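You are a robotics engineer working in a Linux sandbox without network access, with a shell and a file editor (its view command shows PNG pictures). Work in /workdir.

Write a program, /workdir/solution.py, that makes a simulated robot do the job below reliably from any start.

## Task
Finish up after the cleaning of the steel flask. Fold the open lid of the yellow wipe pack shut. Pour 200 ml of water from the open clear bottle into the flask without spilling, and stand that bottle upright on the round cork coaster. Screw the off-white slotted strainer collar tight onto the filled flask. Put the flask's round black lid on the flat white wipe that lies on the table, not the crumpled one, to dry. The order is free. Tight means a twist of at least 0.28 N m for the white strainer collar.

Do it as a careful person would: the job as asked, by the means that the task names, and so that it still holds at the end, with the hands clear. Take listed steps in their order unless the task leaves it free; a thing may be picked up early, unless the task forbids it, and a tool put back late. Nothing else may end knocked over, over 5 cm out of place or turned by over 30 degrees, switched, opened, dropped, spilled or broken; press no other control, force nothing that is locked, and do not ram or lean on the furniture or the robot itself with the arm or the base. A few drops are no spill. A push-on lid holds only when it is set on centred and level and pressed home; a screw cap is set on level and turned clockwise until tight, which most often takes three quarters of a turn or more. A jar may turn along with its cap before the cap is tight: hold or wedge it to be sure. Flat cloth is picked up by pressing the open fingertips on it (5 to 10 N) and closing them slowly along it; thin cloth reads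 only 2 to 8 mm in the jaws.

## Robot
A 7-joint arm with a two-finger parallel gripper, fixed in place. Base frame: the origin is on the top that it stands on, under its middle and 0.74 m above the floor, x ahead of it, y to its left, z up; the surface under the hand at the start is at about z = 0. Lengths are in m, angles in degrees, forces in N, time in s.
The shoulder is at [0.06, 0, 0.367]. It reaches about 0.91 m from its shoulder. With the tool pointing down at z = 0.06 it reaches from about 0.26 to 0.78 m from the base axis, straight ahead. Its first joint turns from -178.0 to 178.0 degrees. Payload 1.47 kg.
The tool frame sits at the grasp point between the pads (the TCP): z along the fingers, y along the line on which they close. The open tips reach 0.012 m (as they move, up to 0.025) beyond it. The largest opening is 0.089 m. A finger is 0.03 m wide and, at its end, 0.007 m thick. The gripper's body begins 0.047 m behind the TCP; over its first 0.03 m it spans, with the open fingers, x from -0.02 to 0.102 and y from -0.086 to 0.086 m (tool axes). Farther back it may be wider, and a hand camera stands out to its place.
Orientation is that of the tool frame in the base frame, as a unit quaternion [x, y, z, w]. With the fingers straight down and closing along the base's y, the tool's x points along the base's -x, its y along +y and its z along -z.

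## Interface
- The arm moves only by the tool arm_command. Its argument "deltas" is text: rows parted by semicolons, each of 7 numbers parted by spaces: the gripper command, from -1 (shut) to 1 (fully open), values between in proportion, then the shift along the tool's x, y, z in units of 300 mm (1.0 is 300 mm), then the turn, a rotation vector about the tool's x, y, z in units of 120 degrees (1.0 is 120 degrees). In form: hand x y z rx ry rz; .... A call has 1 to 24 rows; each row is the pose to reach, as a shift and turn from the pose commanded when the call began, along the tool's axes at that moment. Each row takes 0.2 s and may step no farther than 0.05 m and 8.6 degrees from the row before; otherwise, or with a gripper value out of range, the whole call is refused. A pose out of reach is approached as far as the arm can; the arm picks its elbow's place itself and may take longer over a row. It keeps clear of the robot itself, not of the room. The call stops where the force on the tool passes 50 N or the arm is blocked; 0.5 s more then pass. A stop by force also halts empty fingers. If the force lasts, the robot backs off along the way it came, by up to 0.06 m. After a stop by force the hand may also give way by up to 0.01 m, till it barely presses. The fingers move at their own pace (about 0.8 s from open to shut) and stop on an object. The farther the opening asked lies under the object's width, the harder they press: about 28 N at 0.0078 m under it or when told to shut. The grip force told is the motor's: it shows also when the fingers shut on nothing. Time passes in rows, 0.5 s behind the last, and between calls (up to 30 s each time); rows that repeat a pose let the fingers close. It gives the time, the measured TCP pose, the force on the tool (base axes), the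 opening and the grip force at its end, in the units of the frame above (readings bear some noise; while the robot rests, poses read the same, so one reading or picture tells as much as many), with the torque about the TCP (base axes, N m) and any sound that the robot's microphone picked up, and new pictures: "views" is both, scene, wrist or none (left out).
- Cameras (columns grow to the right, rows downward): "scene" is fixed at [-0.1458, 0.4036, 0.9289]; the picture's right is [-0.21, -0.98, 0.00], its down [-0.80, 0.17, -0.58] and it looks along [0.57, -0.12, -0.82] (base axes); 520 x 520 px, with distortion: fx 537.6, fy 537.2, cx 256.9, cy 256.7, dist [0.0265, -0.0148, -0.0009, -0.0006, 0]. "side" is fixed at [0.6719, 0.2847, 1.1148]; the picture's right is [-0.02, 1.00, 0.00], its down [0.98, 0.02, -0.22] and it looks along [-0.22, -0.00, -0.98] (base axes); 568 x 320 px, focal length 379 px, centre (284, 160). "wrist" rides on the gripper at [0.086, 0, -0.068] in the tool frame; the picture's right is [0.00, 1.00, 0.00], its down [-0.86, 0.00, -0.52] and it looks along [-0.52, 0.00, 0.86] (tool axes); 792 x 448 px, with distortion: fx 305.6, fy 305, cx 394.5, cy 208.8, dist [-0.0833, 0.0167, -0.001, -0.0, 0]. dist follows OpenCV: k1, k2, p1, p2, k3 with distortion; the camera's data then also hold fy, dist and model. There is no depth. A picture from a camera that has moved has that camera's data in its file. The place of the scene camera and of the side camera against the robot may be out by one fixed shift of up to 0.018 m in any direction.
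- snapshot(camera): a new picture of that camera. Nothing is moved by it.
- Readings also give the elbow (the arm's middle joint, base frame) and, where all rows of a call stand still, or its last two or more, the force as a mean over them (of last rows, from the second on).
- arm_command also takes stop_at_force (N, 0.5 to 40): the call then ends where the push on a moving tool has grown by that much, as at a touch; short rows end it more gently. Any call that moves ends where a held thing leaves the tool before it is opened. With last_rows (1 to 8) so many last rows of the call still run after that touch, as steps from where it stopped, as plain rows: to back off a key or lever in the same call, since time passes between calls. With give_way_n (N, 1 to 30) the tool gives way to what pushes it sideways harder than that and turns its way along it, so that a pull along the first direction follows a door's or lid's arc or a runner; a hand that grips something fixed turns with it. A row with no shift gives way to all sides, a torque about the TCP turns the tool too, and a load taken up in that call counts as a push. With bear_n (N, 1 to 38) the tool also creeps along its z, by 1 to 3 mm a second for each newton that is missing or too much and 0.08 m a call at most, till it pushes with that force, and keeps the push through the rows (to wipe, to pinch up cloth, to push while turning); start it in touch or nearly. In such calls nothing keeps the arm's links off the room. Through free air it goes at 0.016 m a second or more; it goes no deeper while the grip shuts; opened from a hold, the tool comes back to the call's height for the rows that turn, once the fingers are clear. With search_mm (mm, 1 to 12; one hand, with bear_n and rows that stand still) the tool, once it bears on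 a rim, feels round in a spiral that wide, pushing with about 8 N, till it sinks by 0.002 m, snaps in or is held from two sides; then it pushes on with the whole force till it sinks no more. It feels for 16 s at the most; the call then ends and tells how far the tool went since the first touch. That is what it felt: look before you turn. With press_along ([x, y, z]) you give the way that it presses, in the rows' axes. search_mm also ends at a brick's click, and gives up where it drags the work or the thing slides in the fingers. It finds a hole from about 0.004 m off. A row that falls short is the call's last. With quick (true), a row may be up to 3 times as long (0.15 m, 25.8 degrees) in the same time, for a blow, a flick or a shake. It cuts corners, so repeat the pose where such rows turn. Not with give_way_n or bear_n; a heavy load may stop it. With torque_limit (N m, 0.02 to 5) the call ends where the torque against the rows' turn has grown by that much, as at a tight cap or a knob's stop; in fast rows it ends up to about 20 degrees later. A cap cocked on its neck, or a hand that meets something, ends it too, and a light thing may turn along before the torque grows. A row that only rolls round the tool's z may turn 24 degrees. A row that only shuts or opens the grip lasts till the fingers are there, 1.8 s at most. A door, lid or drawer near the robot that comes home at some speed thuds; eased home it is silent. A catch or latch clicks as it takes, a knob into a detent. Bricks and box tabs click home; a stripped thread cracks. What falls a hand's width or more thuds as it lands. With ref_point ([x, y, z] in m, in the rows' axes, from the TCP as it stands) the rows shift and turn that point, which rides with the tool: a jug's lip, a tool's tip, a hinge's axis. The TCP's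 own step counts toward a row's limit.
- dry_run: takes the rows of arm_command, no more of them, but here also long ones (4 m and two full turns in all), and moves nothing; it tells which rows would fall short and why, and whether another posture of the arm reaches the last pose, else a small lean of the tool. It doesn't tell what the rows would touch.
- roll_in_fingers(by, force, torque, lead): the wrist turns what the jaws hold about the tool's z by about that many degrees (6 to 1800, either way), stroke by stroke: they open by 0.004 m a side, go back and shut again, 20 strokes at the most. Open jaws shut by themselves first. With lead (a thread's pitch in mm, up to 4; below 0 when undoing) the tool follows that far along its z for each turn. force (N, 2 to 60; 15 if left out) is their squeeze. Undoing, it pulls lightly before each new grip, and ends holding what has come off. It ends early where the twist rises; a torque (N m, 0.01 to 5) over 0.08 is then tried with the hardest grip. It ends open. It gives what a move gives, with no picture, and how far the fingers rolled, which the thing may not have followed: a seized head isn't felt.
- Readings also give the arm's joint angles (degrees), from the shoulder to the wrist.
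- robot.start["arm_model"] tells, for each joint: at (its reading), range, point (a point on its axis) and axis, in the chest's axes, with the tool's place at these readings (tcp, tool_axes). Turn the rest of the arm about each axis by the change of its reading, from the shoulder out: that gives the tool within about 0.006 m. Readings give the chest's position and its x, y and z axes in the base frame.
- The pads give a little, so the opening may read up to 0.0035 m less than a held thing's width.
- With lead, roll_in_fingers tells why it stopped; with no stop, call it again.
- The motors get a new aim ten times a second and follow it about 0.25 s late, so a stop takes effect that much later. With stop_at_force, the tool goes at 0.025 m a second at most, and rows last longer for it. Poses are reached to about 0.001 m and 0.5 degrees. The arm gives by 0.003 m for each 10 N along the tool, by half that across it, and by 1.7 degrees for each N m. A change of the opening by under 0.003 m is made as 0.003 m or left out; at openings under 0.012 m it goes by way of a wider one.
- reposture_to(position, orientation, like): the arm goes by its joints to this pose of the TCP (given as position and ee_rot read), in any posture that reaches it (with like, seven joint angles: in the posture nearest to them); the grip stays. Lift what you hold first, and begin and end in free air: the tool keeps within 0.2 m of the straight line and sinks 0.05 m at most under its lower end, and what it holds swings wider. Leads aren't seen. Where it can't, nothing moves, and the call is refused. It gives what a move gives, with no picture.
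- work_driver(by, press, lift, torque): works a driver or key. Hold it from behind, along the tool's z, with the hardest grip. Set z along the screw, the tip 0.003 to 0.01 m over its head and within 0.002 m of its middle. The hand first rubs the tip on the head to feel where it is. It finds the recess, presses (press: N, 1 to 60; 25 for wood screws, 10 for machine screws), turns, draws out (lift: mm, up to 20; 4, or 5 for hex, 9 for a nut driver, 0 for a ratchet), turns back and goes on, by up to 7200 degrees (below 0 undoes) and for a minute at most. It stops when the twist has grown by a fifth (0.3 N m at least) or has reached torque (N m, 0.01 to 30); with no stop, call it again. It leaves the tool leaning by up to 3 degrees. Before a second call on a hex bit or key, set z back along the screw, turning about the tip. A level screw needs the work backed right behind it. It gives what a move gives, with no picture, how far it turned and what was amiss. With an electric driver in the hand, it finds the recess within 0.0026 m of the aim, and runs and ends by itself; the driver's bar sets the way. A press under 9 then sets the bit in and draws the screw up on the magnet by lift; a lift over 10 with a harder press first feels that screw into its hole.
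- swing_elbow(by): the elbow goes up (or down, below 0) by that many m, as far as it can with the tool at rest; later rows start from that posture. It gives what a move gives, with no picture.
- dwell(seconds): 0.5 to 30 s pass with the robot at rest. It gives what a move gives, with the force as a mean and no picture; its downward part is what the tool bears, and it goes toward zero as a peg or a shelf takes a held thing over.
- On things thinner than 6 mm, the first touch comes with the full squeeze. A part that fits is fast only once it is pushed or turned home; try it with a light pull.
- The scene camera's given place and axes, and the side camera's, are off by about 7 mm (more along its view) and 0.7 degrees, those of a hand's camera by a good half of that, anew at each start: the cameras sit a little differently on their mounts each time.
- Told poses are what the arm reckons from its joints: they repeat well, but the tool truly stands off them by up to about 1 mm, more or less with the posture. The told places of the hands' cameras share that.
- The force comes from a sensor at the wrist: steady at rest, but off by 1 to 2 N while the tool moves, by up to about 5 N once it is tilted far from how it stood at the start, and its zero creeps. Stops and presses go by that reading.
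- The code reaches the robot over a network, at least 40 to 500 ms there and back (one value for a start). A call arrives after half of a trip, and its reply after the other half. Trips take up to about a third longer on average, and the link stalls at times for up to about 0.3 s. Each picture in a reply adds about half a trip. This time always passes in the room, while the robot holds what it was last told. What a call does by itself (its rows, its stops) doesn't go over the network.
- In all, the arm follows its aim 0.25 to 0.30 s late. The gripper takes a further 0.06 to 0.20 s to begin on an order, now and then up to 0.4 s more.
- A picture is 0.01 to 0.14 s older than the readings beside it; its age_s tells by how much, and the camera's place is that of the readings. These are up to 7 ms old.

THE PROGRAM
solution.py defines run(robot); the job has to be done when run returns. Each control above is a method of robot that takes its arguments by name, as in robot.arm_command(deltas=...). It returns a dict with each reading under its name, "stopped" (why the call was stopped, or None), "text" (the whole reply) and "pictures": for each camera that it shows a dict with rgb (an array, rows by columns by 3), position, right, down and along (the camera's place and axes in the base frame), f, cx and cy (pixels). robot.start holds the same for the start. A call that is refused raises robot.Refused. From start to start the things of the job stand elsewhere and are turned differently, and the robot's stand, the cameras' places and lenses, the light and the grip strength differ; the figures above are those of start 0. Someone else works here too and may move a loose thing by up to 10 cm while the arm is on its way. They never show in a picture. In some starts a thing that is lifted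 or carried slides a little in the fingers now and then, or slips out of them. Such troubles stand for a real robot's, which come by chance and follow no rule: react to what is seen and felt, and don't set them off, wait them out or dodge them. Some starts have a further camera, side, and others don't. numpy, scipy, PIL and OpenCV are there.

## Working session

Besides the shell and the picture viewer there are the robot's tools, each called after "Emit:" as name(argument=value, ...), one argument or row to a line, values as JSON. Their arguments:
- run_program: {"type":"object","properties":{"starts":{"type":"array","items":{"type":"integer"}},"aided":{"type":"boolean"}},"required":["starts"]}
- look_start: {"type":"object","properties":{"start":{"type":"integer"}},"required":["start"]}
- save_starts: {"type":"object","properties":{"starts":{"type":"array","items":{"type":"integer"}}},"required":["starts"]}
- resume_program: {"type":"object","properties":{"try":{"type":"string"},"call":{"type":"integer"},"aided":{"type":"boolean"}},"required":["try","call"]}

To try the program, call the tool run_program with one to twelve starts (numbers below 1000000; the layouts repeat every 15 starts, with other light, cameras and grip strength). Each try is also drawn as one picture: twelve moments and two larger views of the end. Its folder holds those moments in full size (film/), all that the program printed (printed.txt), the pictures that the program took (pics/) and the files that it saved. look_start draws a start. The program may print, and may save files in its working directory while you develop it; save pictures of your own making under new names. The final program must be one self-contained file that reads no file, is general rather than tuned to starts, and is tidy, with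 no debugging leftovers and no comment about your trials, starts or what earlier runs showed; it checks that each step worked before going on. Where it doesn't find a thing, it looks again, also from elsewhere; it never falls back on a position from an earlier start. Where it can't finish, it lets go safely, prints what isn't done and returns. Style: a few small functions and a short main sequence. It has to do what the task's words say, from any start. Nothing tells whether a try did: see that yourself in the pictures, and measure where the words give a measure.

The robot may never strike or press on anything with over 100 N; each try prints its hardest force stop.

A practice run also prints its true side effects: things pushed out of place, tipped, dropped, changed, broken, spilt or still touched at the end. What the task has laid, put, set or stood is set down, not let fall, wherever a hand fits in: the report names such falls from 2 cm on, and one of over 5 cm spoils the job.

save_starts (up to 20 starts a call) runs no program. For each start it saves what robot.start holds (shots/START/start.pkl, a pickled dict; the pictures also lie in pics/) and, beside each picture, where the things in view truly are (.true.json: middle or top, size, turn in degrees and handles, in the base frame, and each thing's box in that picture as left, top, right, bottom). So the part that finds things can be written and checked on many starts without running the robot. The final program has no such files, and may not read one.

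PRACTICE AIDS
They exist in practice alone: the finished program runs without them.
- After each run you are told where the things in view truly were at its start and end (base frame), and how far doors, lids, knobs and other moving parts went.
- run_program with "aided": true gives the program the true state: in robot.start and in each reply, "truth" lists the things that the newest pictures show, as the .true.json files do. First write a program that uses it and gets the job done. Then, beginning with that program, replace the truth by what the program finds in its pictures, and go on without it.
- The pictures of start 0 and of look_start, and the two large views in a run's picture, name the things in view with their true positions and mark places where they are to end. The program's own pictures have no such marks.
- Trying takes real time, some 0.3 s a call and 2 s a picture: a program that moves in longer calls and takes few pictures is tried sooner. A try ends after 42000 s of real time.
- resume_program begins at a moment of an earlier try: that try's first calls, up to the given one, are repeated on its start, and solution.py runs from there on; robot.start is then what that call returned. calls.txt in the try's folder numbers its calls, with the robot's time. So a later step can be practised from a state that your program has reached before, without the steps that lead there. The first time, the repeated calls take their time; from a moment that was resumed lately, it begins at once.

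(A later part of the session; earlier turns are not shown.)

```bash
cd /workdir && cat p3_arm.py p6_moves.py
```

```text
from p2_plan import *
# ---------------------------------------------------------------- driving the robot

GENTLY = 0.4


class Arm:
    """Moves the tool to poses in the base frame and keeps the newest readings."""

    def __init__(self, robot):
        self.robot, self.model, self.mount = robot, Model(robot.start), np.eye(4)
        self.opening, self.sounds = FULL_OPEN, ""
        self.held_width, self.trail = 0.0, []
        self.read(robot.start)

    def read(self, reply):
        self.reply, self.width = reply, reply["width"]
        self.pose = shift(*reply["position"])
        self.pose[:3, :3] = Rotation.from_quat(reply["ee_rot"]).as_matrix()
        self.q = np.radians(reply["joint angles"])
        self.force = np.array(reply.get("mean force", reply["contact_force"]))
        self.torque = np.array(reply["wrist_torque"])
        self.sounds += str(reply.get("heard"))

    def call(self, control, **arguments):
        try:
            self.read(getattr(self.robot, control)(**arguments))
        except self.robot.Refused as refusal:
            raise Trouble(f"{control} was refused") from refusal

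    def send(self, poses, **options):
        """Run one row for each pose; tells whether nothing stopped them."""
        hand, rows = 2 * self.opening / FULL_OPEN - 1, []
        for pose in poses:
            move, turn = gap(np.eye(4), np.linalg.inv(self.pose) @ pose)
            rows.append(" ".join(f"{value:.6f}" for value in (hand, *move / 0.3, *turn / 120)))
        self.call("arm_command", deltas="; ".join(rows), **options)
        return not self.reply["stopped"]

    def follow(self, poses, **options):
        """Go through any number of closely spaced poses; tells whether the tool got to the end."""
        for part in np.array_split(poses, -(-len(poses) // 24)):
            if not self.send(part, **options) or np.linalg.norm(gap(self.pose, part[-1])[0]) > 0.008:
                return False
        return True

    def move(self, goal, pace=1.0, **options):
        """Go straight to goal, easing in and out; tells whether the tool got there."""
        start, rows = self.pose, steps_between(self.pose, goal, 0.028 * pace, 4.8 * pace) + 1
        legs = -(-rows // 23)
        ease = (1 - np.cos(np.linspace(0, np.pi, -(-rows // legs) + 1)[1:])) / 2
        return all(self.follow([between(start, goal, (leg + share) / legs) for share in ease], **options) for leg in range(legs))

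    def go(self, *goals, pace=1.0, **options):
        """Go through goals; it is trouble if the arm is held up or loses what it holds."""
        for goal in goals:
            self.trail.append(self.pose)
            arrived = self.move(goal, pace, **options)
            if self.width < self.held_width - 0.006:
                raise Trouble("the thing slipped out of the fingers")
            if not arrived:
                raise Trouble(self.reply["stopped"] or "the arm fell short of its goal")

    def grip(self, opening):
        self.opening, self.held_width, self.trail = opening, 0.0, []
        self.send([self.pose] * 3)

    def rest(self, seconds):
        """The mean force on the resting tool."""
        self.call("dwell", seconds=seconds)
        return self.force

    def swing(self, goal):
        """Go to a posture on a straight line in the joints, in short legs."""
        for q in np.linspace(self.q, goal, int(np.abs(goal - self.q).max() / 1.2) + 2)[1:]:
            pose = self.model.forward(q[None])[0][0]
            self.call("reposture_to", position=pose[:3, 3].tolist(), like=np.degrees(q).tolist(),
                      orientation=Rotation.from_matrix(pose[:3, :3]).as_quat().tolist())

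    def begin(self, world, plans):
        """Take up the first posture of the cheapest plan to which there is a clear swing, and give that plan."""
        for rank in np.resize(np.unique(np.geomspace(1, len(plans), 15).astype(int)) - 1, 15):
            plan = plans.best(rank)
            with suppress(Trouble):
                for q in clear_swing(self.model, world, self.q, plan["first_q"]):
                    self.swing(q)
                return plan
        raise Trouble("found no way into a working posture")

    def view(self):
        self.rest(0.5)
        return View(self.robot.snapshot(camera="wrist")["pictures"]["wrist"], self.mount).hide_hand(self.width)
from p5_find import *
# ---------------------------------------------------------------- planning the moves

SAFE, CLEARANCE, TRIES = 0.40, 0.022, 1000
BOTTLE_HEIGHT, BOTTLE_LIP, FLASK_HEIGHT, COASTER_HEIGHT = 0.179, 0.016, 0.213, 0.006
COLLAR_SEAT, PALM_ON_COLLAR = 0.202, 0.193
DOSE, ENOUGH, TIGHT = 200.0, 190.0, 0.3
# Grams that the bottle still weighs after it has poured at a tilt.
WEIGHT_LEFT_AT_TILT = ((68, 98), (82, 96), (104, 94), (156, 90), (220, 86), (289, 82), (358, 78), (419, 74), (460, 70), (507, 62))
# Where the camera goes from the middle of the things (ahead, aside), its roll, and how far ahead it is aimed.
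LOOKOUTS = ((-0.15, 0.06, -90, -0.22), (-0.06, 0.16, -50, -0.02), (-0.18, 0.0, 0, 0.0),
            (0.05, 0.0, 0, 0.0), (-0.06, -0.16, 50, -0.02), (-0.15, -0.06, 90, -0.22))
# How a thing is taken: the grasp point's height, its width there, and the tool's pitches, best first.
Grasp = namedtuple("Grasp", "thing height width pitches")
BY_BODY, BY_NECK = Grasp("bottle", 0.097, 0.066, (16, 22, 11, 28)), Grasp("bottle", 0.179, 0.036, (90, 65, 45, 32, 20))
LID, COLLAR = Grasp("lid", 0.02, 0.072, (90, 86, 82, 77, 70, 60)), Grasp("collar", 0.027, 0.063, (90, 80, 70, 60))
FLASK = Grasp("flask", 0.16, 0.063, (20, 32, 10))


def looking(arm, world, middle, ahead, aside, roll, aimed):
    """Plans for one view of the things from above."""
    frame, nearer = shift(*middle[:2], world.top) @ spin(Z, bearing(middle)), np.linspace(-0.1, 0.25, 200)
    eye = frame @ shift(ahead - nearer, aside, 0.5)
    along = (frame @ (aimed, 0, 0.08, 1) - eye[:, :, 3])[:, :3]
    right = np.cross(along, (frame @ spin(Z, roll))[:3, 0])
    axes = np.stack([right, np.cross(along, right), along], -1)
    eye[:, :3, :3] = axes / np.linalg.norm(axes, axis=1, keepdims=True)
    goal = eye @ np.linalg.inv(EYE)
    plans = Plans(arm.model, world, arm.model.postures(goal), nearer=nearer).go("look", goal, FULL_OPEN)
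    plans["cost"] += 10 * np.abs(plans["nearer"]) + 0.2 * np.abs(plans["q"][:, [1, 2, 4]]).sum(1)
    return plans


def drawn_in(poses, by):
    """The poses moved toward the robot."""
    toward = spin(Z, bearing(poses[:, :3, 3]))[:, :3, 0] * -by[:, None]
    return shift(*toward.T) @ poses


def nudged(plans, poses, by):
    """The poses moved sideways at random, mostly by little."""
    return shift(*RNG.uniform(-by, by, (2, len(plans))) * plans.draw(0, 1)) @ poses


def leaving(plans, *skip, labels=("away", "clear", "up"), back=0.06):
    """Go on by backing off along the fingers and rising in two stages."""
    plans.go(labels[0], plans["pose"] @ shift(z=-back), FULL_OPEN, skip=skip).branch(TRIES // 2)
    plans.go(labels[1], nudged(plans, shift(z=plans.draw(0.02, 0.14)) @ plans["pose"], 0.08), FULL_OPEN).branch(TRIES // 2)
    rise = np.maximum(0.02, plans.world.top + SAFE - plans.draw(0, 0.08) - plans["pose"][:, 2, 3])
    up = drawn_in(shift(z=rise) @ plans["pose"], plans.draw(0, 0.25)) @ spin(Y, plans.draw(-10, 35))
    return plans.go(labels[2], nudged(plans, up, 0.15), FULL_OPEN)


def reaching(arm, world, goal, name, /, **notes):
    """Plans that come down to the goals at a thing; the way is sought backward from them."""
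    plans = Plans(arm.model, world, arm.model.postures(goal), **notes).go("goal", goal, FULL_OPEN, skip=[name])
    leaving(plans, name, labels=("before", "over", "high"))
    plans["first_q"], plans["cost"] = plans["q"], np.zeros(len(plans))
    plans.go("over", plans["over"], FULL_OPEN).go("before", plans["before"], FULL_OPEN)
    return plans.go("goal", plans["goal"], FULL_OPEN, skip=[name])


def grasping(arm, world, grasp, pitch):
    foot = shift(*world[grasp.thing][:3, 3])
    heading = bearing(foot[:3, 3]) + RNG.uniform(-1, 1, TRIES) * (60 + pitch)
    lowest = 0.004 + finger_tip(grasp.width) * np.sin(np.radians(pitch)) + 0.015 * np.cos(np.radians(pitch))
    pose = foot @ shift(z=max(grasp.height, lowest)) @ aim(heading, pitch) @ shift(z=-0.006 * (pitch < 40))
    plans = reaching(arm, world, pose, grasp.thing, heading=heading, hold=np.linalg.inv(pose) @ foot @ spin(Z, heading))
    plans.branch(TRIES)
    return plans.go("off", shift(z=CLEARANCE) @ plans["goal"], grasp.width, load=grasp.thing)


def carrying(arm, world, grasp, spot, pitch, onto):
    """Take a thing, hold it where the camera sees the spot, and set it down there; the lower it is carried the better."""
    plans, load = grasping(arm, world, grasp, pitch), dict(width=grasp.width, load=grasp.thing)
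    plans["cost"] += 0.03 * abs(pitch - grasp.pitches[0])
    lean = spin(Y, plans.draw(0, 30) * plans.draw(0, 1) * (grasp in (LID, COLLAR)))
    plans.go("lifted", nudged(plans, shift(z=plans.draw(-0.12, 0.24).clip(0)) @ plans["off"], 0.2) @ lean, **load)
    plans.keep(np.resize(np.arange(len(plans)), 2 * TRIES))
    heading = bearing(spot) + plans.draw(-1, 1) * plans.draw(0, 60 + pitch)
    plans["rise"] = CLEARANCE + plans.draw(-0.15, 0.2).clip(0) * plans.draw(0, 1)
    plans["down"] = shift(*spot) @ spin(Z, heading) @ np.linalg.inv(plans["hold"])
    plans["above"] = shift(z=plans["rise"]) @ plans["down"]
    back = (0.05 + 0.4 * np.tan(np.radians(max(0, 60 - pitch)))) * (onto is not None)
    plans["peek"] = shift(*(spin(Z, heading)[:, :3, 0] * -back).T) @ shift(z=plans.draw(-back, back).clip(0.025 * (grasp is COLLAR))) @ plans["above"]
    via = between(plans["lifted"], plans["peek"], 0.5)
    via[:, 2, 3] = np.maximum(plans["lifted"][:, 2, 3], plans["peek"][:, 2, 3])
    plans["cost"] += 15 * (via[:, 2, 3] - plans["down"][:, 2, 3] - CLEARANCE)
    plans.go("via", nudged(plans, via, 0.25), **load)
    plans.go("peek", plans["peek"], **load).go("above", plans["above"], **load).go("down", plans["down"], skip=[onto], **load)
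    plans["spot"], plans.world = np.tile(spot, (len(plans), 1)), copy(world)
    plans.world.at = {**world.at, grasp.thing: shift(*spot)}
    return leaving(plans, grasp.thing, onto)


def pouring_pose(flask, way, twist, tilt):
    """The bottle's pose when it is tilted toward way, with its lip over the flask's mouth."""
    above = np.interp(tilt, [0, 45, 55, 70, 80, 90], [0.215, 0.165, 0.05, 0.017, 0.011, 0.008])
    short = np.interp(tilt, [0, 45, 55, 70], [0.06, 0.03, 0.022, 0.006])
    lip = shift(*flask[:3, 3]) @ spin(Z, way) @ shift(-short, 0, FLASK_HEIGHT + above)
    return lip @ spin(Y, tilt) @ shift(-BOTTLE_LIP, 0, -BOTTLE_HEIGHT) @ spin(Z, twist)


def pouring(arm, world, pitch):
    """The bottle is tilted sideways, so that its weight can't turn it between the pads, and is then put back."""
    plans, load = grasping(arm, world, BY_BODY, pitch), dict(width=BY_BODY.width, load="bottle")
    lifted = nudged(plans, shift(z=plans.draw(0.195, 0.21)) @ plans["off"], 0.08)
    plans.go("lifted", lifted, **load).branch(TRIES)
    plans["twist"] = plans.draw(74, 84) * np.sign(plans.draw(-1, 1))
    plans["way"] = plans["heading"] + plans.draw(-120, 120) - plans["twist"]
    for tilt in (0, 45, 55, 70, 98, 70, 55, 45, 0):
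        bottle = pouring_pose(world["flask"], plans["way"], plans["twist"], tilt)
        plans.go("tilted", bottle @ np.linalg.inv(plans["hold"]), onto="flask", **load)
    for label in ("lifted", "off", "goal"):
        plans.go(label, plans[label], **load)
    return leaving(plans, "bottle")


def screwing(arm, world):
    """The open hand comes straight down over the collar till the palm lies on it."""
    foot = shift(*world["closed flask"][:3, 3])
    over_collar = foot @ shift(z=PALM_ON_COLLAR + 0.012) @ aim(bearing(foot[:3, 3]) + RNG.uniform(-30, 30, TRIES), 90.0)
    plans = reaching(arm, world, over_collar, "closed flask")
    plans["cost"] += np.abs(plans["q"][:, [2, 4, 6]]).sum(1)
    return plans


def reached_from_above(model, spots, spare):
    """Whether the hand can work on a flask that stands at each spot, with some reach to spare."""
    goal = drawn_in(shift(*spots.T), np.full(len(spots), -spare)) @ shift(z=PALM_ON_COLLAR + 0.075) @ aim(bearing(spots), 90.0)
    goal = np.repeat(goal, 8, 0)
    move, turn = gap(model.forward(model.postures(goal))[0], goal)
    return (np.linalg.norm(move, axis=1) + 0.002 * np.linalg.norm(turn, axis=1) < 0.001).reshape(-1, 8).any(1)


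def nearer_spots(model, world):
    """A few free spots for the flask that the hand reaches from above, nearest first."""
    spots = grid(world[world.flask()], 0.36, 0.02).reshape(-1, 3)
    free = np.minimum(world.distances(spots, [world.flask()]).min(1) - 0.03, world.lookup(world.to_clutter, spots))
    spots = spots[(free > 0.045) & (world.lookup(world.to_rim, spots) > 0.08)]
    spots = spots[reached_from_above(model, spots, 0.025)] if len(spots) else spots
    return spots[np.argsort(np.linalg.norm(spots - world[world.flask()][:3, 3], axis=1))[:12:3]]


def fingertip_path(pack, angle):
    """Where the shut fingertips go to fold the flap down: behind it, round the hinge, and over its catch."""
    start = flap_pose(pack, 0.0) @ shift(FLAP_LENGTH * np.cos(np.radians(max(angle, 120))) - 0.026, 0, 0.032 - 0.015 * (angle > 130))
    arc = [shift(z=0.004) @ flap_pose(pack, turn) @ shift(0.052 if turn == 20 else 0.046) for turn in range(120, 10, -20)]
    return [shift(*pose[:3, 3]) for pose in [start] + arc]


def folding(arm, world):
    path = fingertip_path(world["pack"], world.flap)
    heading, pitch = bearing(path[0][:3, 3]) + RNG.uniform(-120, 120, TRIES), RNG.uniform(55, 90, TRIES)
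    hand = aim(heading, pitch) @ shift(z=-finger_tip(0.0))
    plans = reaching(arm, world, shift(z=0.045) @ path[0] @ hand, "pack", hand=hand, pitch=pitch)
    plans["cost"] += (90 - plans["pitch"]) * 0.1
    for tip in path + [shift(z=-0.02) @ path[-1]]:
        plans.go("tip", tip @ plans["hand"], 0.0, skip=["pack"])
    return leaving(plans, "pack")
```

```bash
cd /workdir && cat p7_job.py
```

```text
from p6_moves import *
# ---------------------------------------------------------------- looking


def look_round(arm, world, turn=0.0):
    """Views of the things from all sides, with the whole round turned about the robot by turn."""
    reach = np.hypot(*world.middle[:2])
    middle, views = spin(Z, turn)[:3, :3] @ world.middle * np.clip(reach, 0.52, 0.62) / reach, []
    for lookout in LOOKOUTS:
        with suppress(Trouble):
            arm.go(arm.begin(world, looking(arm, world, middle, *lookout))["look"])
            views.append(arm.view())
    if len(views) < 3:
        raise Trouble("the arm can't get to where it sees the table")
    return views


def take_bearings(arm, world):
    """Learn how the hand's camera sits, how high the table is and where on it the things are."""
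    views = look_round(arm, world)
    arm.mount = camera_mount(views)
    for view in views:
        view.pose = view.told @ arm.mount
    world.top, world.at, world.seen = table_height(views, world.middle, world.top), {}, set()
    seek_all(world, views)


def survey(arm, world):
    """Find everything anew, from other places too if something is missing."""
    world.seen = set()
    for turn in (0.0, 22.0, -22.0):
        seek_all(world, look_round(arm, world, turn))
        if world.seen >= {"pack", "bottle", "coaster", "lid", "wipe", world.flask()} and world.seen & {"collar", "closed flask"}:
            break


def confirm(view, world, name):
    """The small shift from where a thing was thought to be to where a close view shows it."""
    if name == "pack":
        pose, score = find_pack([view], world[name], 0.008, [0.0])
    else:
        pose, score = find_round([view], name, world[name], 0.008, 0.0008)
    if score < STILL_THERE:
        raise Trouble(f"the {name} is not where it was")
    return shift(*(pose - world[name])[:3, 3])


def look_in_hand(arm, name, hold):
    """How a thing that was taken as hold now sits in the tool's frame, and the view of what lies past it."""
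    view = arm.view()
    pose, score = find_held(view, name, arm.pose @ hold)
    if score < WELL_HELD:
        raise Trouble(f"the {name} has slid too far in the fingers")
    return np.linalg.inv(arm.pose) @ pose, view.hide(apply(pose, skin(name)))


# ---------------------------------------------------------------- taking and setting down

def reach_for(arm, world, plans, name):
    """Begin the best plan, and come down to its goal as corrected by a close look; gives the plan and the correction."""
    plan = arm.begin(world, plans)
    arm.go(plan["over"], plan["before"])
    fix = confirm(arm.view(), world, name)
    arm.go(fix @ plan["goal"], stop_at_force=8)
    return plan, fix


def take(arm, grasp, height):
    """Shut the fingers on a thing and lift it off."""
    arm.grip(0.0)
    if abs(arm.width - grasp.width) > 0.007:
        raise Trouble(f"the fingers missed the {grasp.thing}")
    arm.held_width = arm.width
    arm.go(shift(z=height) @ arm.pose, pace=GENTLY)


def touch_down(arm, pose):
    """Lower the hand toward pose and a little beyond till it feels something; tells whether it did."""
    for _ in range(4):
        before = arm.pose[2, 3]
        arm.move(shift(z=-0.015) @ pose, pace=0.12, stop_at_force=3)
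        if arm.reply["stopped"] and (arm.pose[2, 3] < pose[2, 3] + 0.005 or arm.pose[2, 3] > before - 0.001):
            return True
    return False


def set_down(arm, pose):
    if not touch_down(arm, pose):
        raise Trouble("felt nothing to set the thing on")
    arm.grip(FULL_OPEN)


def let_go(arm, world):
    """After trouble: take what is still held back the way it came, set it down, and draw the hand clear."""
    arm.rest(1.0)
    with suppress(Trouble):
        if arm.trail and arm.held_width and arm.width > 0.02:
            for pose in arm.trail[:0:-1]:
                arm.move(pose, GENTLY, stop_at_force=12)
            touch_down(arm, arm.trail[0])
    arm.grip(FULL_OPEN)
    if arm.pose[2, 3] < world.top + 0.3:
        arm.move(arm.pose @ shift(z=-0.05), stop_at_force=15)
        with suppress(Trouble):
            plan = leaving(Plans(arm.model, world, np.tile(arm.q, (TRIES, 1))), back=0.0).best()
            arm.go(plan["clear"], plan["up"])


def carry(arm, world, grasp, spots, onto=None, put=set_down):
    """Carry a thing to the first of the spots that the arm reaches well; onto is the round thing that is there."""
    plans = cheapest(lambda option: carrying(arm, world, grasp, *option, onto), product(spots, grasp.pitches))
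    plan, _ = reach_for(arm, world, plans, grasp.thing)
    take(arm, grasp, CLEARANCE)
    arm.go(plan["lifted"], plan["via"], plan["peek"], pace=GENTLY)
    down = plan["down"]
    if grasp is COLLAR:
        hold, view = look_in_hand(arm, "collar", plan["hold"])
        down = confirm(view, world, onto) @ down @ plan["hold"] @ np.linalg.inv(hold)
    elif onto:
        down = confirm(arm.view().hide(apply(arm.pose @ plan["hold"], skin(grasp.thing))), world, onto) @ down
    arm.go(shift(z=plan["rise"]) @ down, shift(z=CLEARANCE) @ down, pace=GENTLY)
    put(arm, down)
    world.note(grasp.thing, shift(*plan["spot"]))
    world.laid.add(grasp.thing)
    arm.go(arm.pose @ shift(z=-0.06), plan["clear"], plan["up"])


class Press:
    """Lowers the tool onto something and presses, giving way so that the push neither drags nor tips it."""

    def __init__(self, arm, depth):
        self.arm = arm
        self.zero_force, self.zero_torque = arm.rest(1.0), arm.torque
        if not touch_down(arm, shift(z=-depth) @ arm.pose):
            raise Trouble("felt nothing to press on")

    def errors(self, load):
        """The push that is too much, the sideways force and the tipping torque."""
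        force, torque = self.arm.force - self.zero_force, self.arm.torque - self.zero_torque
        return force[2] - load, force * (X + Y), torque * (X + Y)

    def step(self, load, turn=0.0, **options):
        """One step toward a load, with a turn about the tool's axis; gives the twist."""
        arm, (excess, sideways, tipping) = self.arm, self.errors(load)
        rise = np.clip(excess * 0.0007, -0.008, 0.008)
        goal = spin(tipping, 0.9) @ arm.pose @ spin(Z, turn)
        goal[:3, 3] = arm.pose[:3, 3] + 0.00016 * sideways + rise * (Z + 0.25 * spin(Z, bearing(arm.pose[:3, 3]))[:3, 0])
        rows = max(2, int(np.ceil(abs(turn) / 8)))
        arm.send([between(arm.pose, goal, min(1, row / rows)) for row in range(1, rows + 3)], **options)
        return arm.torque[2] - self.zero_torque[2]

    def settle(self, load):
        for _ in range(10):
            if any(np.linalg.norm(error) > limit for error, limit in zip(self.errors(load), (2.0, 2.5, 0.3))):
                self.step(load)

    def lift(self):
        self.settle(0.0)
        self.arm.move(shift(z=0.012) @ self.arm.pose, pace=0.5)


# ---------------------------------------------------------------- the steps of the job

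def fold_flap(arm, world):
    """Push the flap over with the shut fingertips, and press harder and harder till its catch clicks."""
    plan, fix = reach_for(arm, world, folding(arm, world), "pack")
    path = [fix @ tip @ plan["hand"] for tip in fingertip_path(world["pack"], world.flap)]
    arm.grip(0.0)
    arm.sounds = ""
    arm.go(*path, pace=0.5)
    press = Press(arm, 0.012)
    for load in range(8, 45, 4):
        if "click" not in arm.sounds and arm.pose[2, 3] > path[-1][2, 3] - 0.023:
            press.step(load)
    if "click" in arm.sounds:
        world.flap = 0
    press.lift()
    arm.go(arm.pose @ shift(z=-0.03))
    arm.grip(FULL_OPEN)
    arm.go(plan["clear"], plan["up"])


def weigh(arm):
    """Grams of the bottle between the open fingers. Each move shifts the sensor's zero, so many readings are averaged."""
    def reading():
        arm.send([shift(z=0.002) @ arm.pose, arm.pose])
        return arm.rest(0.5)[2]

    def readings(count):
        return np.mean([reading() for _ in range(count)])

    standing, empty, weights = arm.pose, [readings(3)], []
    for _ in range(3):
        take(arm, BY_BODY, 0.012)
        weights.append(readings(6))
        set_down(arm, standing)
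        arm.go(standing)
        empty.append(readings(3))
    weights = (np.convolve(empty, [0.5, 0.5], "valid") - weights) * 102
    return np.mean(weights[np.abs(weights - np.median(weights)) < 25])


def tip_bottle(arm, world, plan, weight, left):
    """Pour into the flask till the bottle is down to the weight left, watching how it sits in the hand, and put it back."""
    def pose(tilt):
        return pouring_pose(flask, plan["way"], plan["twist"], tilt) @ np.linalg.inv(hold)

    standing, flask, hold = arm.pose, world["flask"], plan["hold"]
    first, last = np.interp([weight + 60, left], *np.transpose(WEIGHT_LEFT_AT_TILT))
    take(arm, BY_BODY, CLEARANCE)
    arm.go(plan["lifted"], pose(0), pose(45), pace=GENTLY)
    hold, view = look_in_hand(arm, "bottle", hold)
    flask = confirm(view, world, "flask") @ flask
    arm.go(pose(55), pose(min(first, 70)), pose(first), pace=GENTLY)
    for tilt in (first, last - 1.5, last):
        hold, _ = look_in_hand(arm, "bottle", hold)
        arm.go(pose(tilt), pace=0.08)
    arm.rest(5.0)
    arm.go(*[pose(tilt) for tilt in (80, 70, 55, 45, 0) if tilt < last], plan["lifted"], pace=GENTLY)
    del arm.trail[2:]
    down = standing @ plan["hold"] @ np.linalg.inv(look_in_hand(arm, "bottle", hold)[0])
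    arm.go(shift(z=CLEARANCE) @ down, pace=GENTLY)
    set_down(arm, down)
    arm.go(standing)


def pour(arm, world):
    """Weigh the bottle, pour, and weigh again; top up if the flask got too little."""
    plans = cheapest(lambda pitch: pouring(arm, world, pitch), BY_BODY.pitches)
    plan, _ = reach_for(arm, world, plans, "bottle")
    weight = weigh(arm)
    world.full_weight = world.full_weight or weight
    for extra in (2, 6, 12):
        if world.full_weight - weight < ENOUGH:
            tip_bottle(arm, world, plan, weight, world.full_weight - DOSE - extra)
            weight = weigh(arm)
    world.poured = world.full_weight - weight
    arm.go(arm.pose @ shift(z=-0.06), plan["clear"], plan["up"])


def bottle_to_coaster(arm, world):
    carry(arm, world, BY_NECK, [world["coaster"][:3, 3] + COASTER_HEIGHT * Z], "coaster")


def lid_to_wipe(arm, world):
    carry(arm, world, LID, drawn_in(np.tile(world["wipe"], (3, 1, 1)), np.array([0.0, 0.008, 0.016]))[:, :3, 3])


def fetched_flask(arm, world):
    """Bring the flask nearer if the hand can't work on it from above; tells whether that was needed."""
    place = world[world.flask()][:3, 3]
    if reached_from_above(arm.model, place[None], 0.01)[0]:
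        return False
    world.flask_home = place if world.flask_home is None else world.flask_home
    carry(arm, world, FLASK._replace(thing=world.flask()), nearer_spots(arm.model, world))
    return True


def return_flask(arm, world):
    carry(arm, world, FLASK._replace(thing=world.flask()), [world.flask_home])


def feel_onto_neck(arm, pose):
    """Let go of the collar only where it has sunk over the flask's neck, and not on the rim."""
    across = np.cross(pose[:3, 1], Z)
    for aside in (0.0, 0.0025, -0.0025, 0.005, -0.005):
        arm.go(shift(*aside * across + 0.018 * Z) @ pose)
        if touch_down(arm, shift(*aside * across) @ pose) and arm.pose[2, 3] < pose[2, 3] + 0.005:
            return arm.grip(FULL_OPEN)
    raise Trouble("the collar does not go onto the neck")


def seat_collar(arm, world):
    if world.poured < DOSE / 2:
        raise Trouble("the flask is not filled")
    if not fetched_flask(arm, world):
        carry(arm, world, COLLAR, [world["flask"][:3, 3] + COLLAR_SEAT * Z], "flask", feel_onto_neck)
        world.note("closed flask", world["flask"])


def roll_wrist(arm, angle):
    """Roll the tool till the last joint stands at about this angle."""
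    by = angle - np.degrees(arm.q[6])
    arm.send([arm.pose @ spin(Z, turn) for turn in np.linspace(0, by, int(abs(by) / 20) + 2)[1:]])


def run_down(arm):
    """One stroke of the wrist with the palm lightly on the collar; tells whether the collar came to a stop."""
    roll_wrist(arm, -150)
    press, snug = Press(arm, 0.015), False
    press.settle(18.0)
    while not snug and np.degrees(arm.q[6]) < 130:
        snug = press.step(18.0, 24.0, torque_limit=0.1) > 0.13 or arm.reply["stopped"]
    press.lift()
    return snug


def tighten(arm):
    """Turn on in small steps under a hard press, which keeps the flask from turning; gives the twist that held."""
    roll_wrist(arm, 0)
    press, twists, held = Press(arm, 0.015), [0.0, 0.0], 0.0
    while len(twists) < 24 and held < TIGHT + 0.05:
        press.settle(42.0)
        twists.append(press.step(42.0, 2.0))
        held = max(held, np.mean(twists[-3:]))
    press.lift()
    return held


def screw_collar(arm, world):
    if not fetched_flask(arm, world):
        plan, _ = reach_for(arm, world, screwing(arm, world), "closed flask")
        any(run_down(arm) for _ in range(4))
        world.twist = tighten(arm)
        arm.go(plan["before"], plan["over"], plan["high"])


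# ---------------------------------------------------------------- the job

def laid_at(world, name, point, tolerance):
    return name in world.laid and np.linalg.norm(world[name][:2, 3] - point[:2]) < tolerance


# What is to be done, how that is done, and how it is seen to be done.
STEPS = (
    ("fold the wipe pack's lid shut", fold_flap, lambda world: world.flap == 0),
    ("pour 200 ml into the flask", pour, lambda world: world.poured >= ENOUGH),
    ("stand the bottle on the coaster", bottle_to_coaster, lambda world: laid_at(world, "bottle", world["coaster"][:3, 3], 0.013)),
    ("put the black lid on the flat wipe", lid_to_wipe, lambda world: laid_at(world, "lid", world["wipe"][:3, 3], 0.025)),
    ("set the collar on the flask", seat_collar, lambda world: "closed flask" in world.seen),
    ("screw the collar tight", screw_collar, lambda world: world.twist >= TIGHT),
    ("put the flask back", return_flask,
     lambda world: world.flask_home is None or np.linalg.norm(world[world.flask()][:3, 3] - world.flask_home) < 0.04),
)


def steps_left(world):
    def is_done(check):
        with suppress(Trouble):
            return check(world)

    return [(what, do) for what, do, check in STEPS if not is_done(check)]


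def run(robot):
    arm, tried = Arm(robot), []
    world = World(arm.pose[2, 3] - 0.42)
    world.middle = first_guess(View(robot.start["pictures"]["scene"]), world.top)
    keep_within(world, world.around(world.middle, 0.35))
    try:
        with suppress(Trouble):
            arm.call("swing_elbow", by=0.15)
        for _ in range(2):
            take_bearings(arm, world)
        survey(arm, world)
        while todo := [step for step in steps_left(world) if tried.count(step) < 5]:
            what, do = todo[0]
            tried.append(todo[0])
            try:
                do(arm, world)
            except Trouble as trouble:
                print(f"Trouble ({what}): {trouble}")
                let_go(arm, world)
            survey(arm, world)
    except Trouble as trouble:
        print(f"Stopped: {trouble}")
    for what, _ in steps_left(world):
        print(f"Not done: {what}")
```

```bash
cd /workdir && cat p4_see.py p5_find.py
```

```text
from p3_arm import *
# ---------------------------------------------------------------- pictures

EYE = shift(0.086, 0, -0.068) @ spin(Y, -31.14) @ spin(Z, 90.0)
# Straight pieces of an open finger's outline, in the tool frame.
FINGER_EDGES = np.array([[(0.015, 0.0526, -0.011), (0.015, 0.0526, -0.026)], [(0.015, 0.0482, 0.0098), (0.015, 0.0518, 0.0098)],
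                         [(-0.007, 0.0444, 0.0104), (0.009, 0.0444, 0.0104)], [(-0.0148, 0.0444, -0.021), (-0.0148, 0.0444, 0.003)]])


class View:
    """One picture, with its lens, its camera's pose (x right, y down, z along) and where the sight is clear."""

    def __init__(self, picture, mount=np.eye(4)):
        self.rgb = picture["rgb"]
        self.told = shift(*picture["position"])
        self.told[:3, :3] = Rotation.from_matrix(np.transpose([picture[axis] for axis in ("right", "down", "along")])).as_matrix()
        self.pose = self.told @ mount
        self.focal = np.array([picture["f"], picture.get("fy", picture["f"])])
        self.middle = np.array([picture["cx"], picture["cy"]])
        self.dist = np.array(picture.get("dist", np.zeros(5)), float)
        self.clear = np.ones(self.rgb.shape[:2], np.float32)

    def pixels(self, points, camera=None):
        local = apply(np.linalg.inv(self.pose if camera is None else camera), points)
        x, y = np.moveaxis(np.clip(local[..., :2] / np.maximum(local[..., 2:], 1e-3), -2, 2), -1, 0)
        k1, k2, p1, p2, k3 = self.dist
        r = x * x + y * y
        bend = 1 + r * (k1 + r * (k2 + r * k3))
        return self.middle + self.focal * np.stack([x * bend + 2 * p1 * x * y + p2 * (r + 2 * x * x),
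                                                    y * bend + 2 * p2 * x * y + p1 * (r + 2 * y * y)], -1)

    def rays(self, pixels):
        """Unit directions through pixels, in the camera's frame."""
        flat = cv2.undistortPointsIter((pixels[:, None] - self.middle) / self.focal, np.eye(3), self.dist, None, None,
                                       (cv2.TERM_CRITERIA_COUNT, 20, 0))[:, 0]
        rays = np.hstack([flat, np.ones((len(flat), 1))])
        return rays / np.linalg.norm(rays, axis=1, keepdims=True)

    def sample(self, points):
        """The colours at a grid of points, and where they are in sight."""
        pixels = self.pixels(points).astype(np.float32)
        colours = cv2.remap(self.rgb, pixels, None, cv2.INTER_CUBIC, borderMode=cv2.BORDER_REPLICATE)
        return colours, cv2.remap(self.clear, pixels, None, cv2.INTER_NEAREST)

    def hide(self, points):
        cv2.fillConvexPoly(self.clear, cv2.convexHull(self.pixels(points).astype(np.int32)), 0)
        return self

    def hide_hand(self, width):
        cuts = [(0.01, finger_tip(width) + 0.004), (0.022, -0.03), (0.055, -0.052)]
        for side in (-1, 1):
            for pair in (cuts[:2], cuts[1:]):
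                corners = [(x, side * (width / 2 + y), z) for out, z in pair for x in (-0.019, 0.019) for y in (-0.004, out)]
                self.hide(apply(self.told @ np.linalg.inv(EYE), np.array(corners)))
        self.clear[-45:] = 0
        return self


def is_table(colours):
    red, green, blue = np.moveaxis(colours.astype(float) + 4, -1, 0)
    return (red > 1.55 * green) & (red > 1.6 * blue)


def is_yellow(colours):
    red, green, blue = np.moveaxis(colours.astype(float) + 4, -1, 0)
    return (1.85 * green > red + blue + 10) & (red > 0.95 * green)


def is_pale(colours):
    return (colours.min(-1) > 85) & (colours.min(-1) > 0.7 * colours.max(-1))


def is_plain_white(colours):
    grey = colours.min(-1).astype(np.float32)
    even = ndimage.minimum_filter(grey, 3) > 0.88 * ndimage.maximum_filter(grey, 3)
    return is_pale(colours) & even


def largest(mask):
    labels, _ = ndimage.label(mask)
    return mask & (labels == np.bincount(labels[mask], minlength=1).argmax())


def grid(frame, half, cell):
    """A square of points in the x-y plane of a frame."""
    steps = np.arange(-round(half / cell), round(half / cell) + 1) * cell
    x, y = np.meshgrid(steps, steps, indexing="ij")
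    return apply(frame, np.stack([x, y, 0 * x], -1))


# ---------------------------------------------------------------- how the hand's camera truly sits

def matches(views):
    """Spots seen in two views, as rows of both views' numbers and both rays."""
    spots = []
    for view in views:
        keys, looks = cv2.SIFT_create(1500, contrastThreshold=0.012, enable_precise_upscale=True).detectAndCompute(
            cv2.cvtColor(view.rgb, cv2.COLOR_RGB2GRAY), view.clear.astype(np.uint8))
        spots.append((view.rays(np.array([key.pt for key in keys])), looks))
    return np.array([(i, j, *spots[i][0][best.queryIdx], *spots[j][0][best.trainIdx])
                     for i, j in combinations(range(len(views)), 2)
                     for best, second in cv2.BFMatcher().knnMatch(spots[i][1], spots[j][1], k=2)
                     if best.distance < 0.75 * second.distance])


def ray_misses(views, pairs, mount):
    """By what angle the two rays of each pair miss each other."""
    first, second = (np.array([view.told for view in views]) @ mount)[pairs[:, :2].T.astype(int)]
    a, b = np.einsum("nij,nj->ni", first[:, :3, :3], pairs[:, 2:5]), np.einsum("nij,nj->ni", second[:, :3, :3], pairs[:, 5:])
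    base = second[:, :3, 3] - first[:, :3, 3]
    lever = np.hypot(np.linalg.norm(np.cross(base, a), axis=1), np.linalg.norm(np.cross(base, b), axis=1))
    return (base * np.cross(a, b)).sum(1) / (lever + 0.01)


def finger_outline(views):
    """Points on the fingers' edges, the edges' normals in the picture, and the pixels at which they are seen."""
    ends = np.concatenate([FINGER_EDGES, FINGER_EDGES[:, ::-1] * (1, -1, 1)])
    points = np.linspace(ends[:, 0], ends[:, 1], 8, axis=1).reshape(-1, 3)
    along = np.diff(views[0].pixels(ends, EYE), axis=1)[:, 0]
    normals = np.repeat(along[:, ::-1] * (1, -1) / np.linalg.norm(along, axis=1, keepdims=True), 8, 0)
    grey = cv2.GaussianBlur(np.mean([np.sqrt(view.rgb.max(2), dtype=np.float32) for view in views], 0), (0, 0), 0.8)

    def contrast(pixels):
        outer, inner = (cv2.remap(grey, np.float32(pixels + side * normals), None, cv2.INTER_CUBIC) for side in (1, -1))
        return np.maximum(outer - inner, 0)

    rough = views[0].pixels(points + np.mgrid[-12:12:0.8, -12:12:0.8, -14:14].reshape(3, -1, 1).T.swapaxes(0, 1) / 1000, EYE)
    fine = rough[np.sqrt(contrast(rough)).sum(1).argmax()] + np.linspace(-3, 3, 61)[:, None, None] * normals
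    return points, normals, fine[contrast(fine).argmax(0), np.arange(len(points))]


def camera_mount(views):
    """The camera's true pose relative to the told one, from the fingers' outline and spots seen in several views."""
    pairs, (points, normals, pixels) = matches(views), finger_outline(views)
    pairs = pairs[np.abs(ray_misses(views, pairs, np.eye(4))) < 0.025]
    mount_of = lambda x: shift(*x[:3] * 0.004) @ spin(x[3:], 0.4)

    def errors(x):
        off_edge = ((views[0].pixels(points, EYE @ mount_of(x)) - pixels) * normals).sum(1)
        return np.concatenate([off_edge / 0.3, ray_misses(views, pairs, mount_of(x)) / 0.002, x])

    return mount_of(least_squares(errors, least_squares(errors, np.zeros(6), loss="soft_l1").x, loss="cauchy").x)


def table_height(views, middle, highest):
    """The height of the plane in which the views agree best on the table's grain and on flat things' outlines."""
    def agreement(height, cell):
        points, grains, weights = grid(shift(*middle[:2], height), 0.3, cell), [], []
        for view in views:
            colours, seen = view.sample(points)
            table = cv2.GaussianBlur(np.float32(is_table(colours)), (0, 0), 1.2)
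            grey = np.log(colours[..., 0] + np.float32(10))
            grains.append(np.tanh(30 * (cv2.GaussianBlur(grey, (0, 0), 0.8) - cv2.GaussianBlur(grey, (0, 0), 3))) * seen * table)
        return (np.sum(grains, 0) ** 2).sum() / np.sum(np.square(grains)) - 1

    heights = np.arange(highest - 0.45, highest + 0.03, 0.008)
    for cell, span in ((0.005, 0.01), (0.0025, 0.003), (0.0015, 0.0)):
        best = heights[np.argmax([agreement(height, cell) for height in heights])]
        heights = best + np.linspace(-span, span, 11)
    return best - 0.0015
from p4_see import *
# ---------------------------------------------------------------- finding things

# The circles that each round thing shows, as {height: radii}, in the order in which the things are sought.
CIRCLES = {
    "closed flask": {0.237: (0.0295,), 0.22: (0.0322,)},
    "flask": {0.213: (0.0212, 0.0242), 0.19: (0.0325,)},
    "capped bottle": {0.167: (0.017,)},
    "bottle": {0.179: (0.0158, 0.018), 0.13: (0.0345,)},
    "cup": {0.052: (0.0375, 0.0398)},
    "coaster": {0.005: (0.0502,)},
    "collar": {0.037: (0.0295,), 0.02: (0.0322,)},
    "lid": {0.024: (0.0355,)},
}
# The rings that shape a held thing's outline, as (height, radius); the first two are the edges of its rim.
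PROFILES = {
    "bottle": ((0.179, 0.016), (0.179, 0.018), (0.141, 0.0298), (0.135, 0.0316), (0.128, 0.0336), (0.121, 0.0347), (0.11, 0.0347),
               (0.012, 0.034), (0.004, 0.033), (0.0, 0.0315)),
    "collar": ((0.037, 0.027), (0.037, 0.0287), (0.02, 0.0315), (0.002, 0.0318)),
}
COLOURS = {
    "closed flask": lambda red, green, blue: (green > 0.68 * red) & (red > 75),
    "capped bottle": lambda red, green, blue: blue > red,
    "coaster": lambda red, green, blue: (green > 0.55 * red) & (blue < 0.8 * green),
    "collar": lambda red, green, blue: (green > 0.68 * red) & (red > 75),
    "lid": lambda red, green, blue: (green > 0.68 * red) & (red < 150),
}
SURE, STILL_THERE, WELL_HELD = 0.36, 0.2, 0.28
# How far a held thing may well have moved: outward, across the pads, upward, and in degrees about the line between them.
LIKELY_SLIDE = np.array([0.008, 0.0015, 0.007, 4.0])


def overlay(views, frame, half, cell):
    """The views laid over each other in a plane: summed edge directions, summed colours, and how many see each cell."""
    points, edges, colours, count = grid(frame, half, cell), 0, 0, 0
    for view in views:
        colour, seen = view.sample(points)
        blur = np.clip(0.7 * np.linalg.norm(view.pose[:3, 3] - frame[:3, 3]) / view.focal[0] / cell, 0.7, 2.0)
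        smooth = cv2.GaussianBlur(np.sqrt(colour, dtype=np.float32), (0, 0), blur)
        slope = np.gradient(smooth, axis=0) + 1j * np.gradient(smooth, axis=1)
        strength = np.linalg.norm(slope, axis=-1) + 1e-6
        edges = edges + (slope ** 2).sum(-1) / (strength * (strength + 0.25 / blur)) * seen
        colours, count = colours + colour * seen[..., None], count + seen
    return edges, colours, count


def outline_score(layer, cell, radii, core=(0.0, 0.0), turn=0.0):
    """For each cell, how well edges follow outlines at these distances round a point, or a turned rectangle, there."""
    edges, _, count = layer
    reach, turning = int((max(radii) + np.hypot(*core)) / cell) + 3, np.exp(1j * np.radians(turn))
    offset = (np.arange(-reach, reach + 1)[:, None] + 1j * np.arange(-reach, reach + 1)) * cell / turning
    beyond = offset - np.clip(offset.real, -core[0], core[0]) - 1j * np.clip(offset.imag, -core[1], core[1])
    weight = sum(np.exp(-((np.abs(beyond) - radius) / cell) ** 2 / 0.7) for radius in radii)
    weight /= weight.sum()
    agreed = fftconvolve(edges, weight * np.exp(-2j * np.angle(beyond * turning)), "same").real
    return agreed / (fftconvolve(count, weight, "same") + 0.15)


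def peak(score, frame, cell):
    """The frame moved to a map's highest point, finer than a cell, and the score there."""
    best = np.array(np.unravel_index(score[1:-1, 1:-1].argmax(), np.array(score.shape) - 2)) + 1
    (_, up, _), (left, top, right), (_, down, _) = score[best[0] - 1:best[0] + 2, best[1] - 1:best[1] + 2]
    fine = np.array([down - up, right - left]) / (2 * (2 * top - np.array([down + up, right + left])) + 1e-9)
    return frame @ shift(*(best + np.clip(fine, -1, 1) - np.array(score.shape) // 2) * cell), top


def find_round(views, name, foot, reach, cell, allowed=lambda points: True):
    """The likeliest pose of a round thing within reach of foot, and its score."""
    half, scores = reach + 0.055, []
    for height, radii in CIRCLES[name].items():
        layer = overlay(views, foot @ shift(z=height), half, cell)
        if not scores:
            colours, count = (cv2.GaussianBlur(part, (0, 0), 0.4 * radii[0] / cell) for part in layer[1:])
        scores.append(outline_score(layer, cell, radii))
    points = grid(foot, half, cell)
    fits = (np.linalg.norm(points - foot[:3, 3], axis=-1) < reach) & allowed(points)
    if name in COLOURS and len(views) > 2:
        fits &= COLOURS[name](*np.moveaxis(colours, -1, 0) / (count + 1e-6))
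    return peak(np.mean(scores, 0) * fits, foot, cell)


def outline_of(view, name, pose):
    """Points on a round thing's silhouette and rim, in its own frame, and the normals of those lines in the picture."""
    rings = apply(spin(Z, np.arange(0, 360, 5.0)), np.array([(radius, 0, height) for height, radius in PROFILES[name]]))
    pixels = view.pixels(apply(pose, rings))
    normals = (np.roll(pixels, 1, 0) - np.roll(pixels, -1, 0))[..., ::-1] * (1, -1)
    shown = np.zeros(rings.shape[:2], bool)
    shown[:, :2] = shown.flat[cv2.convexHull(np.float32(pixels.reshape(-1, 2)), returnPoints=False)] = True
    return rings[shown], normals[shown] / np.linalg.norm(normals[shown], axis=1, keepdims=True)


def find_held(view, name, pose):
    """The pose of a thing that may have slid and swung between the pads, and its score; ever finer random search."""
    def posed(slides):
        grasp_point = shift(z=0.6 * PROFILES[name][0][0])
        return pose @ grasp_point @ shift(*slides[:, :3].T) @ spin(Y, slides[:, 3]) @ np.linalg.inv(grasp_point)

    slides, spread = np.zeros((1, 4)), LIKELY_SLIDE
    for blur in (3.0, 2.5, 2.0, 1.5, 1.2, 1.0, 1.0, 1.0):
        points, normals = outline_of(view, name, posed(slides[:1])[0])
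        slides = np.vstack([slides, np.resize(slides, (4000, 4)) + spread * RNG.normal(size=(4000, 4))])
        pixels, smooth = view.pixels(apply(posed(slides), points)), cv2.GaussianBlur(np.sqrt(view.rgb, dtype=np.float32), (0, 0), blur)
        inner, outer = (cv2.remap(smooth, np.float32(pixels + side * normals), None, cv2.INTER_LINEAR,
                                  borderMode=cv2.BORDER_REPLICATE) for side in (blur, -blur))
        contrast = np.linalg.norm(inner - outer, axis=-1)
        scores = (contrast / (contrast + 2.0)).mean(1) - 0.02 * np.linalg.norm(slides / LIKELY_SLIDE, axis=1)
        slides, spread = slides[np.argsort(-scores)[:int(12 * blur)]], spread * 0.6
    return posed(slides[:1])[0], scores.max()


def find_pack(views, near, reach, turns):
    """The pose of the wipe pack, from its outline and the outline of the plate on top, and its score."""
    cell, half = 0.0015, reach + 0.13
    body, plate = (overlay(views, near @ shift(z=height), half, cell) for height in (0.02, HINGE_HEIGHT))
    within = np.linalg.norm(grid(np.eye(4), half, cell), axis=-1) < reach
    found = []
    for turn in turns:
        score = (outline_score(body, cell, [0.008], (0.0525, 0.0985), turn) + outline_score(plate, cell, [0.012], (0.017, 0.0375), turn)
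                 + outline_score(plate, cell, [0.008], (0.008, 0.0175), turn)) / 3
        pose, score = peak(score * within, near, cell)
        found.append((pose @ spin(Z, turn), score))
    return max(found, key=lambda each: each[1])


def flap_pose(pack, angle):
    """A frame on the flap's hinge, with x along the flap when that is open by angle."""
    return pack @ shift(-HINGE_BACK, 0, HINGE_HEIGHT) @ spin(Y, -angle)


def find_flap(views, packs):
    """Of the pack's possible poses the one with x the way in which its flap shuts, and how far that is open."""
    def score(pose, angle):
        layer = overlay(views, flap_pose(pose, angle) @ shift(0.028), 0.055, 0.001)
        return outline_score(layer, 0.001, [0.012], (0.016, 0.0355))[53:58, 53:58].max()

    return max(product(packs, range(70, 155, 5)), key=lambda each: score(*each))


def share_seen(views, points, test):
    """At each point, the share of the views that see it in which its colour passes a test."""
    samples = [view.sample(points) for view in views]
    return sum(test(colours) * seen for colours, seen in samples) / np.maximum(1, sum(seen for _, seen in samples))


def hull(mask):
    corners = cv2.convexHull(np.argwhere(mask)[:, ::-1].astype(np.int32))
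    return cv2.fillConvexPoly(np.zeros(mask.shape, np.uint8), corners, 1) > 0


def seek_pack(world, views):
    yellow = cv2.GaussianBlur(share_seen(views, world.cells(0.03), is_yellow) * (world.to_rim > 0), (0, 0), 14)
    near = shift(*world.cells()[np.unravel_index(yellow.argmax(), MAP_SIZE)])
    pack, score = find_pack(views, find_pack(views, near, 0.09, np.arange(0, 180, 3.0))[0], 0.006, np.arange(-2, 2.1, 0.5))
    if score > SURE:
        packs = [each for each in (pack, pack @ spin(Z, 180.0)) if each[:3, 0] @ world.at.get("pack", each)[:3, 0] > 0]
        pack, world.flap = (packs[0], 0) if world.flap == 0 else find_flap(views, packs)
        world.note("pack", pack)


def seek_round(world, views, name):
    """Look for a round thing where it was thought to be, and then all over the table."""
    def allowed(points):
        free = world.lookup(world.to_rim, points) > 0
        for other in world.seen & set(CIRCLES):
            if {name, other} != {"bottle", "coaster"}:
                free &= np.linalg.norm((points - world.at[other][:3, 3])[..., :2], axis=-1) > 0.05
        return free

    for near, reach in [(world.at.get(name), 0.012), (shift(*0.9 * world.middle[:2], world.top), 0.65)]:
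        if near is not None:
            pose, score = find_round(views, name, near, reach, 0.002, allowed)
            if score > SURE:
                return world.note(name, find_round(views, name, pose, 0.005, 0.0007)[0])


def seek_wipe(world, views):
    """The flat wipe is what shows pale all round the black lid, or else the widest plain white patch on the table."""
    cells = world.cells(0.001)
    if "lid" in world.seen:
        ring = world.around(world["lid"][:3, 3], 0.06) & ~world.around(world["lid"][:3, 3], 0.04)
        pale = cells[ring & (share_seen(views, cells, is_pale) > 0.5)]
        if len(pale) > 0.25 * ring.sum() and np.linalg.norm(pale.mean(0) - world["lid"][:3, 3]) < 0.022:
            return world.note("wipe", shift(*pale.mean(0)))
    white = cv2.medianBlur(share_seen(views, cells, is_plain_white), 5) > 0.55
    depth = ndimage.distance_transform_edt(white & (world.to_rim > 0) & (world.from_base > 0.22)) * CELL
    if depth.max() > 0.043:
        patches, _ = ndimage.label(depth > 0.016)
        core = patches == patches.flat[depth.argmax()]
        world.note("wipe", shift(*cells[core].mean(0)))
        world.wipe = ndimage.distance_transform_edt(~core) * CELL < 0.04


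def keep_within(world, area):
    """The arm is to stay over this area and round its own base, as there may be walls beyond."""
    world.to_edge = ndimage.distance_transform_edt(hull(area | (world.from_base < 0.3))) * CELL


def seek_table(world, views):
    table = hull(largest(ndimage.binary_opening(share_seen(views, world.cells(), is_table) > 0.6, iterations=3)))
    world.to_rim = ndimage.distance_transform_edt(table) * CELL
    keep_within(world, table | ("wipe" in world.at and world.around(world.at["wipe"][:3, 3], 0.13)))


def seek_clutter(world, views):
    """Whatever else hides the table is taken for something low that lies there."""
    clutter = ndimage.binary_opening((world.to_rim > 0) & (share_seen(views, world.cells(), is_table) == 0)) & ~world.wipe
    for name in world.seen & set(CIRCLES):
        clutter &= ~world.around(world[name][:3, 3], 0.065 if name == "coaster" else 0.05)
    if "pack" in world.seen:
        clutter &= (np.abs(apply(np.linalg.inv(world.at["pack"]), world.cells())[..., :2]) > (0.075, 0.122)).any(-1)
    world.clutter_height, world.to_clutter = 0.035, ndimage.distance_transform_edt(~clutter) * CELL


def seek_all(world, views):
    """Find the table's top and the things on it that are not seen yet; what is found no longer counts as hiding the rest."""
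    seek_table(world, views)
    if "pack" not in world.seen:
        seek_pack(world, views)
    for name in CIRCLES:
        if name not in world.seen and world.may_show(name):
            seek_round(world, views, name)
        if name in world.seen and name not in ("coaster", "lid"):
            for view in views:
                view.hide(apply(world.at[name], skin(name)))
    seek_table(world, views)
    if "wipe" not in world.seen:
        seek_wipe(world, views)
    seek_clutter(world, views)
    if len(world.seen) > 2:
        world.middle = np.mean([world.at[name][:3, 3] for name in world.seen], 0)


def first_guess(scene, top):
    """Roughly where the things are: between the middle of the scene camera's picture and the yellow on the table."""
    yellow, table = (cv2.GaussianBlur(np.float32(test(scene.rgb)), (0, 0), size) for test, size in ((is_yellow, 10), (is_table, 35)))
    pixel = (cv2.minMaxLoc(yellow * table)[3] + scene.middle) / 2
    ray = scene.pose[:3, :3] @ scene.rays(pixel[None])[0]
    return scene.pose[:3, 3] + ray * (top - scene.pose[2, 3]) / ray[2]
```

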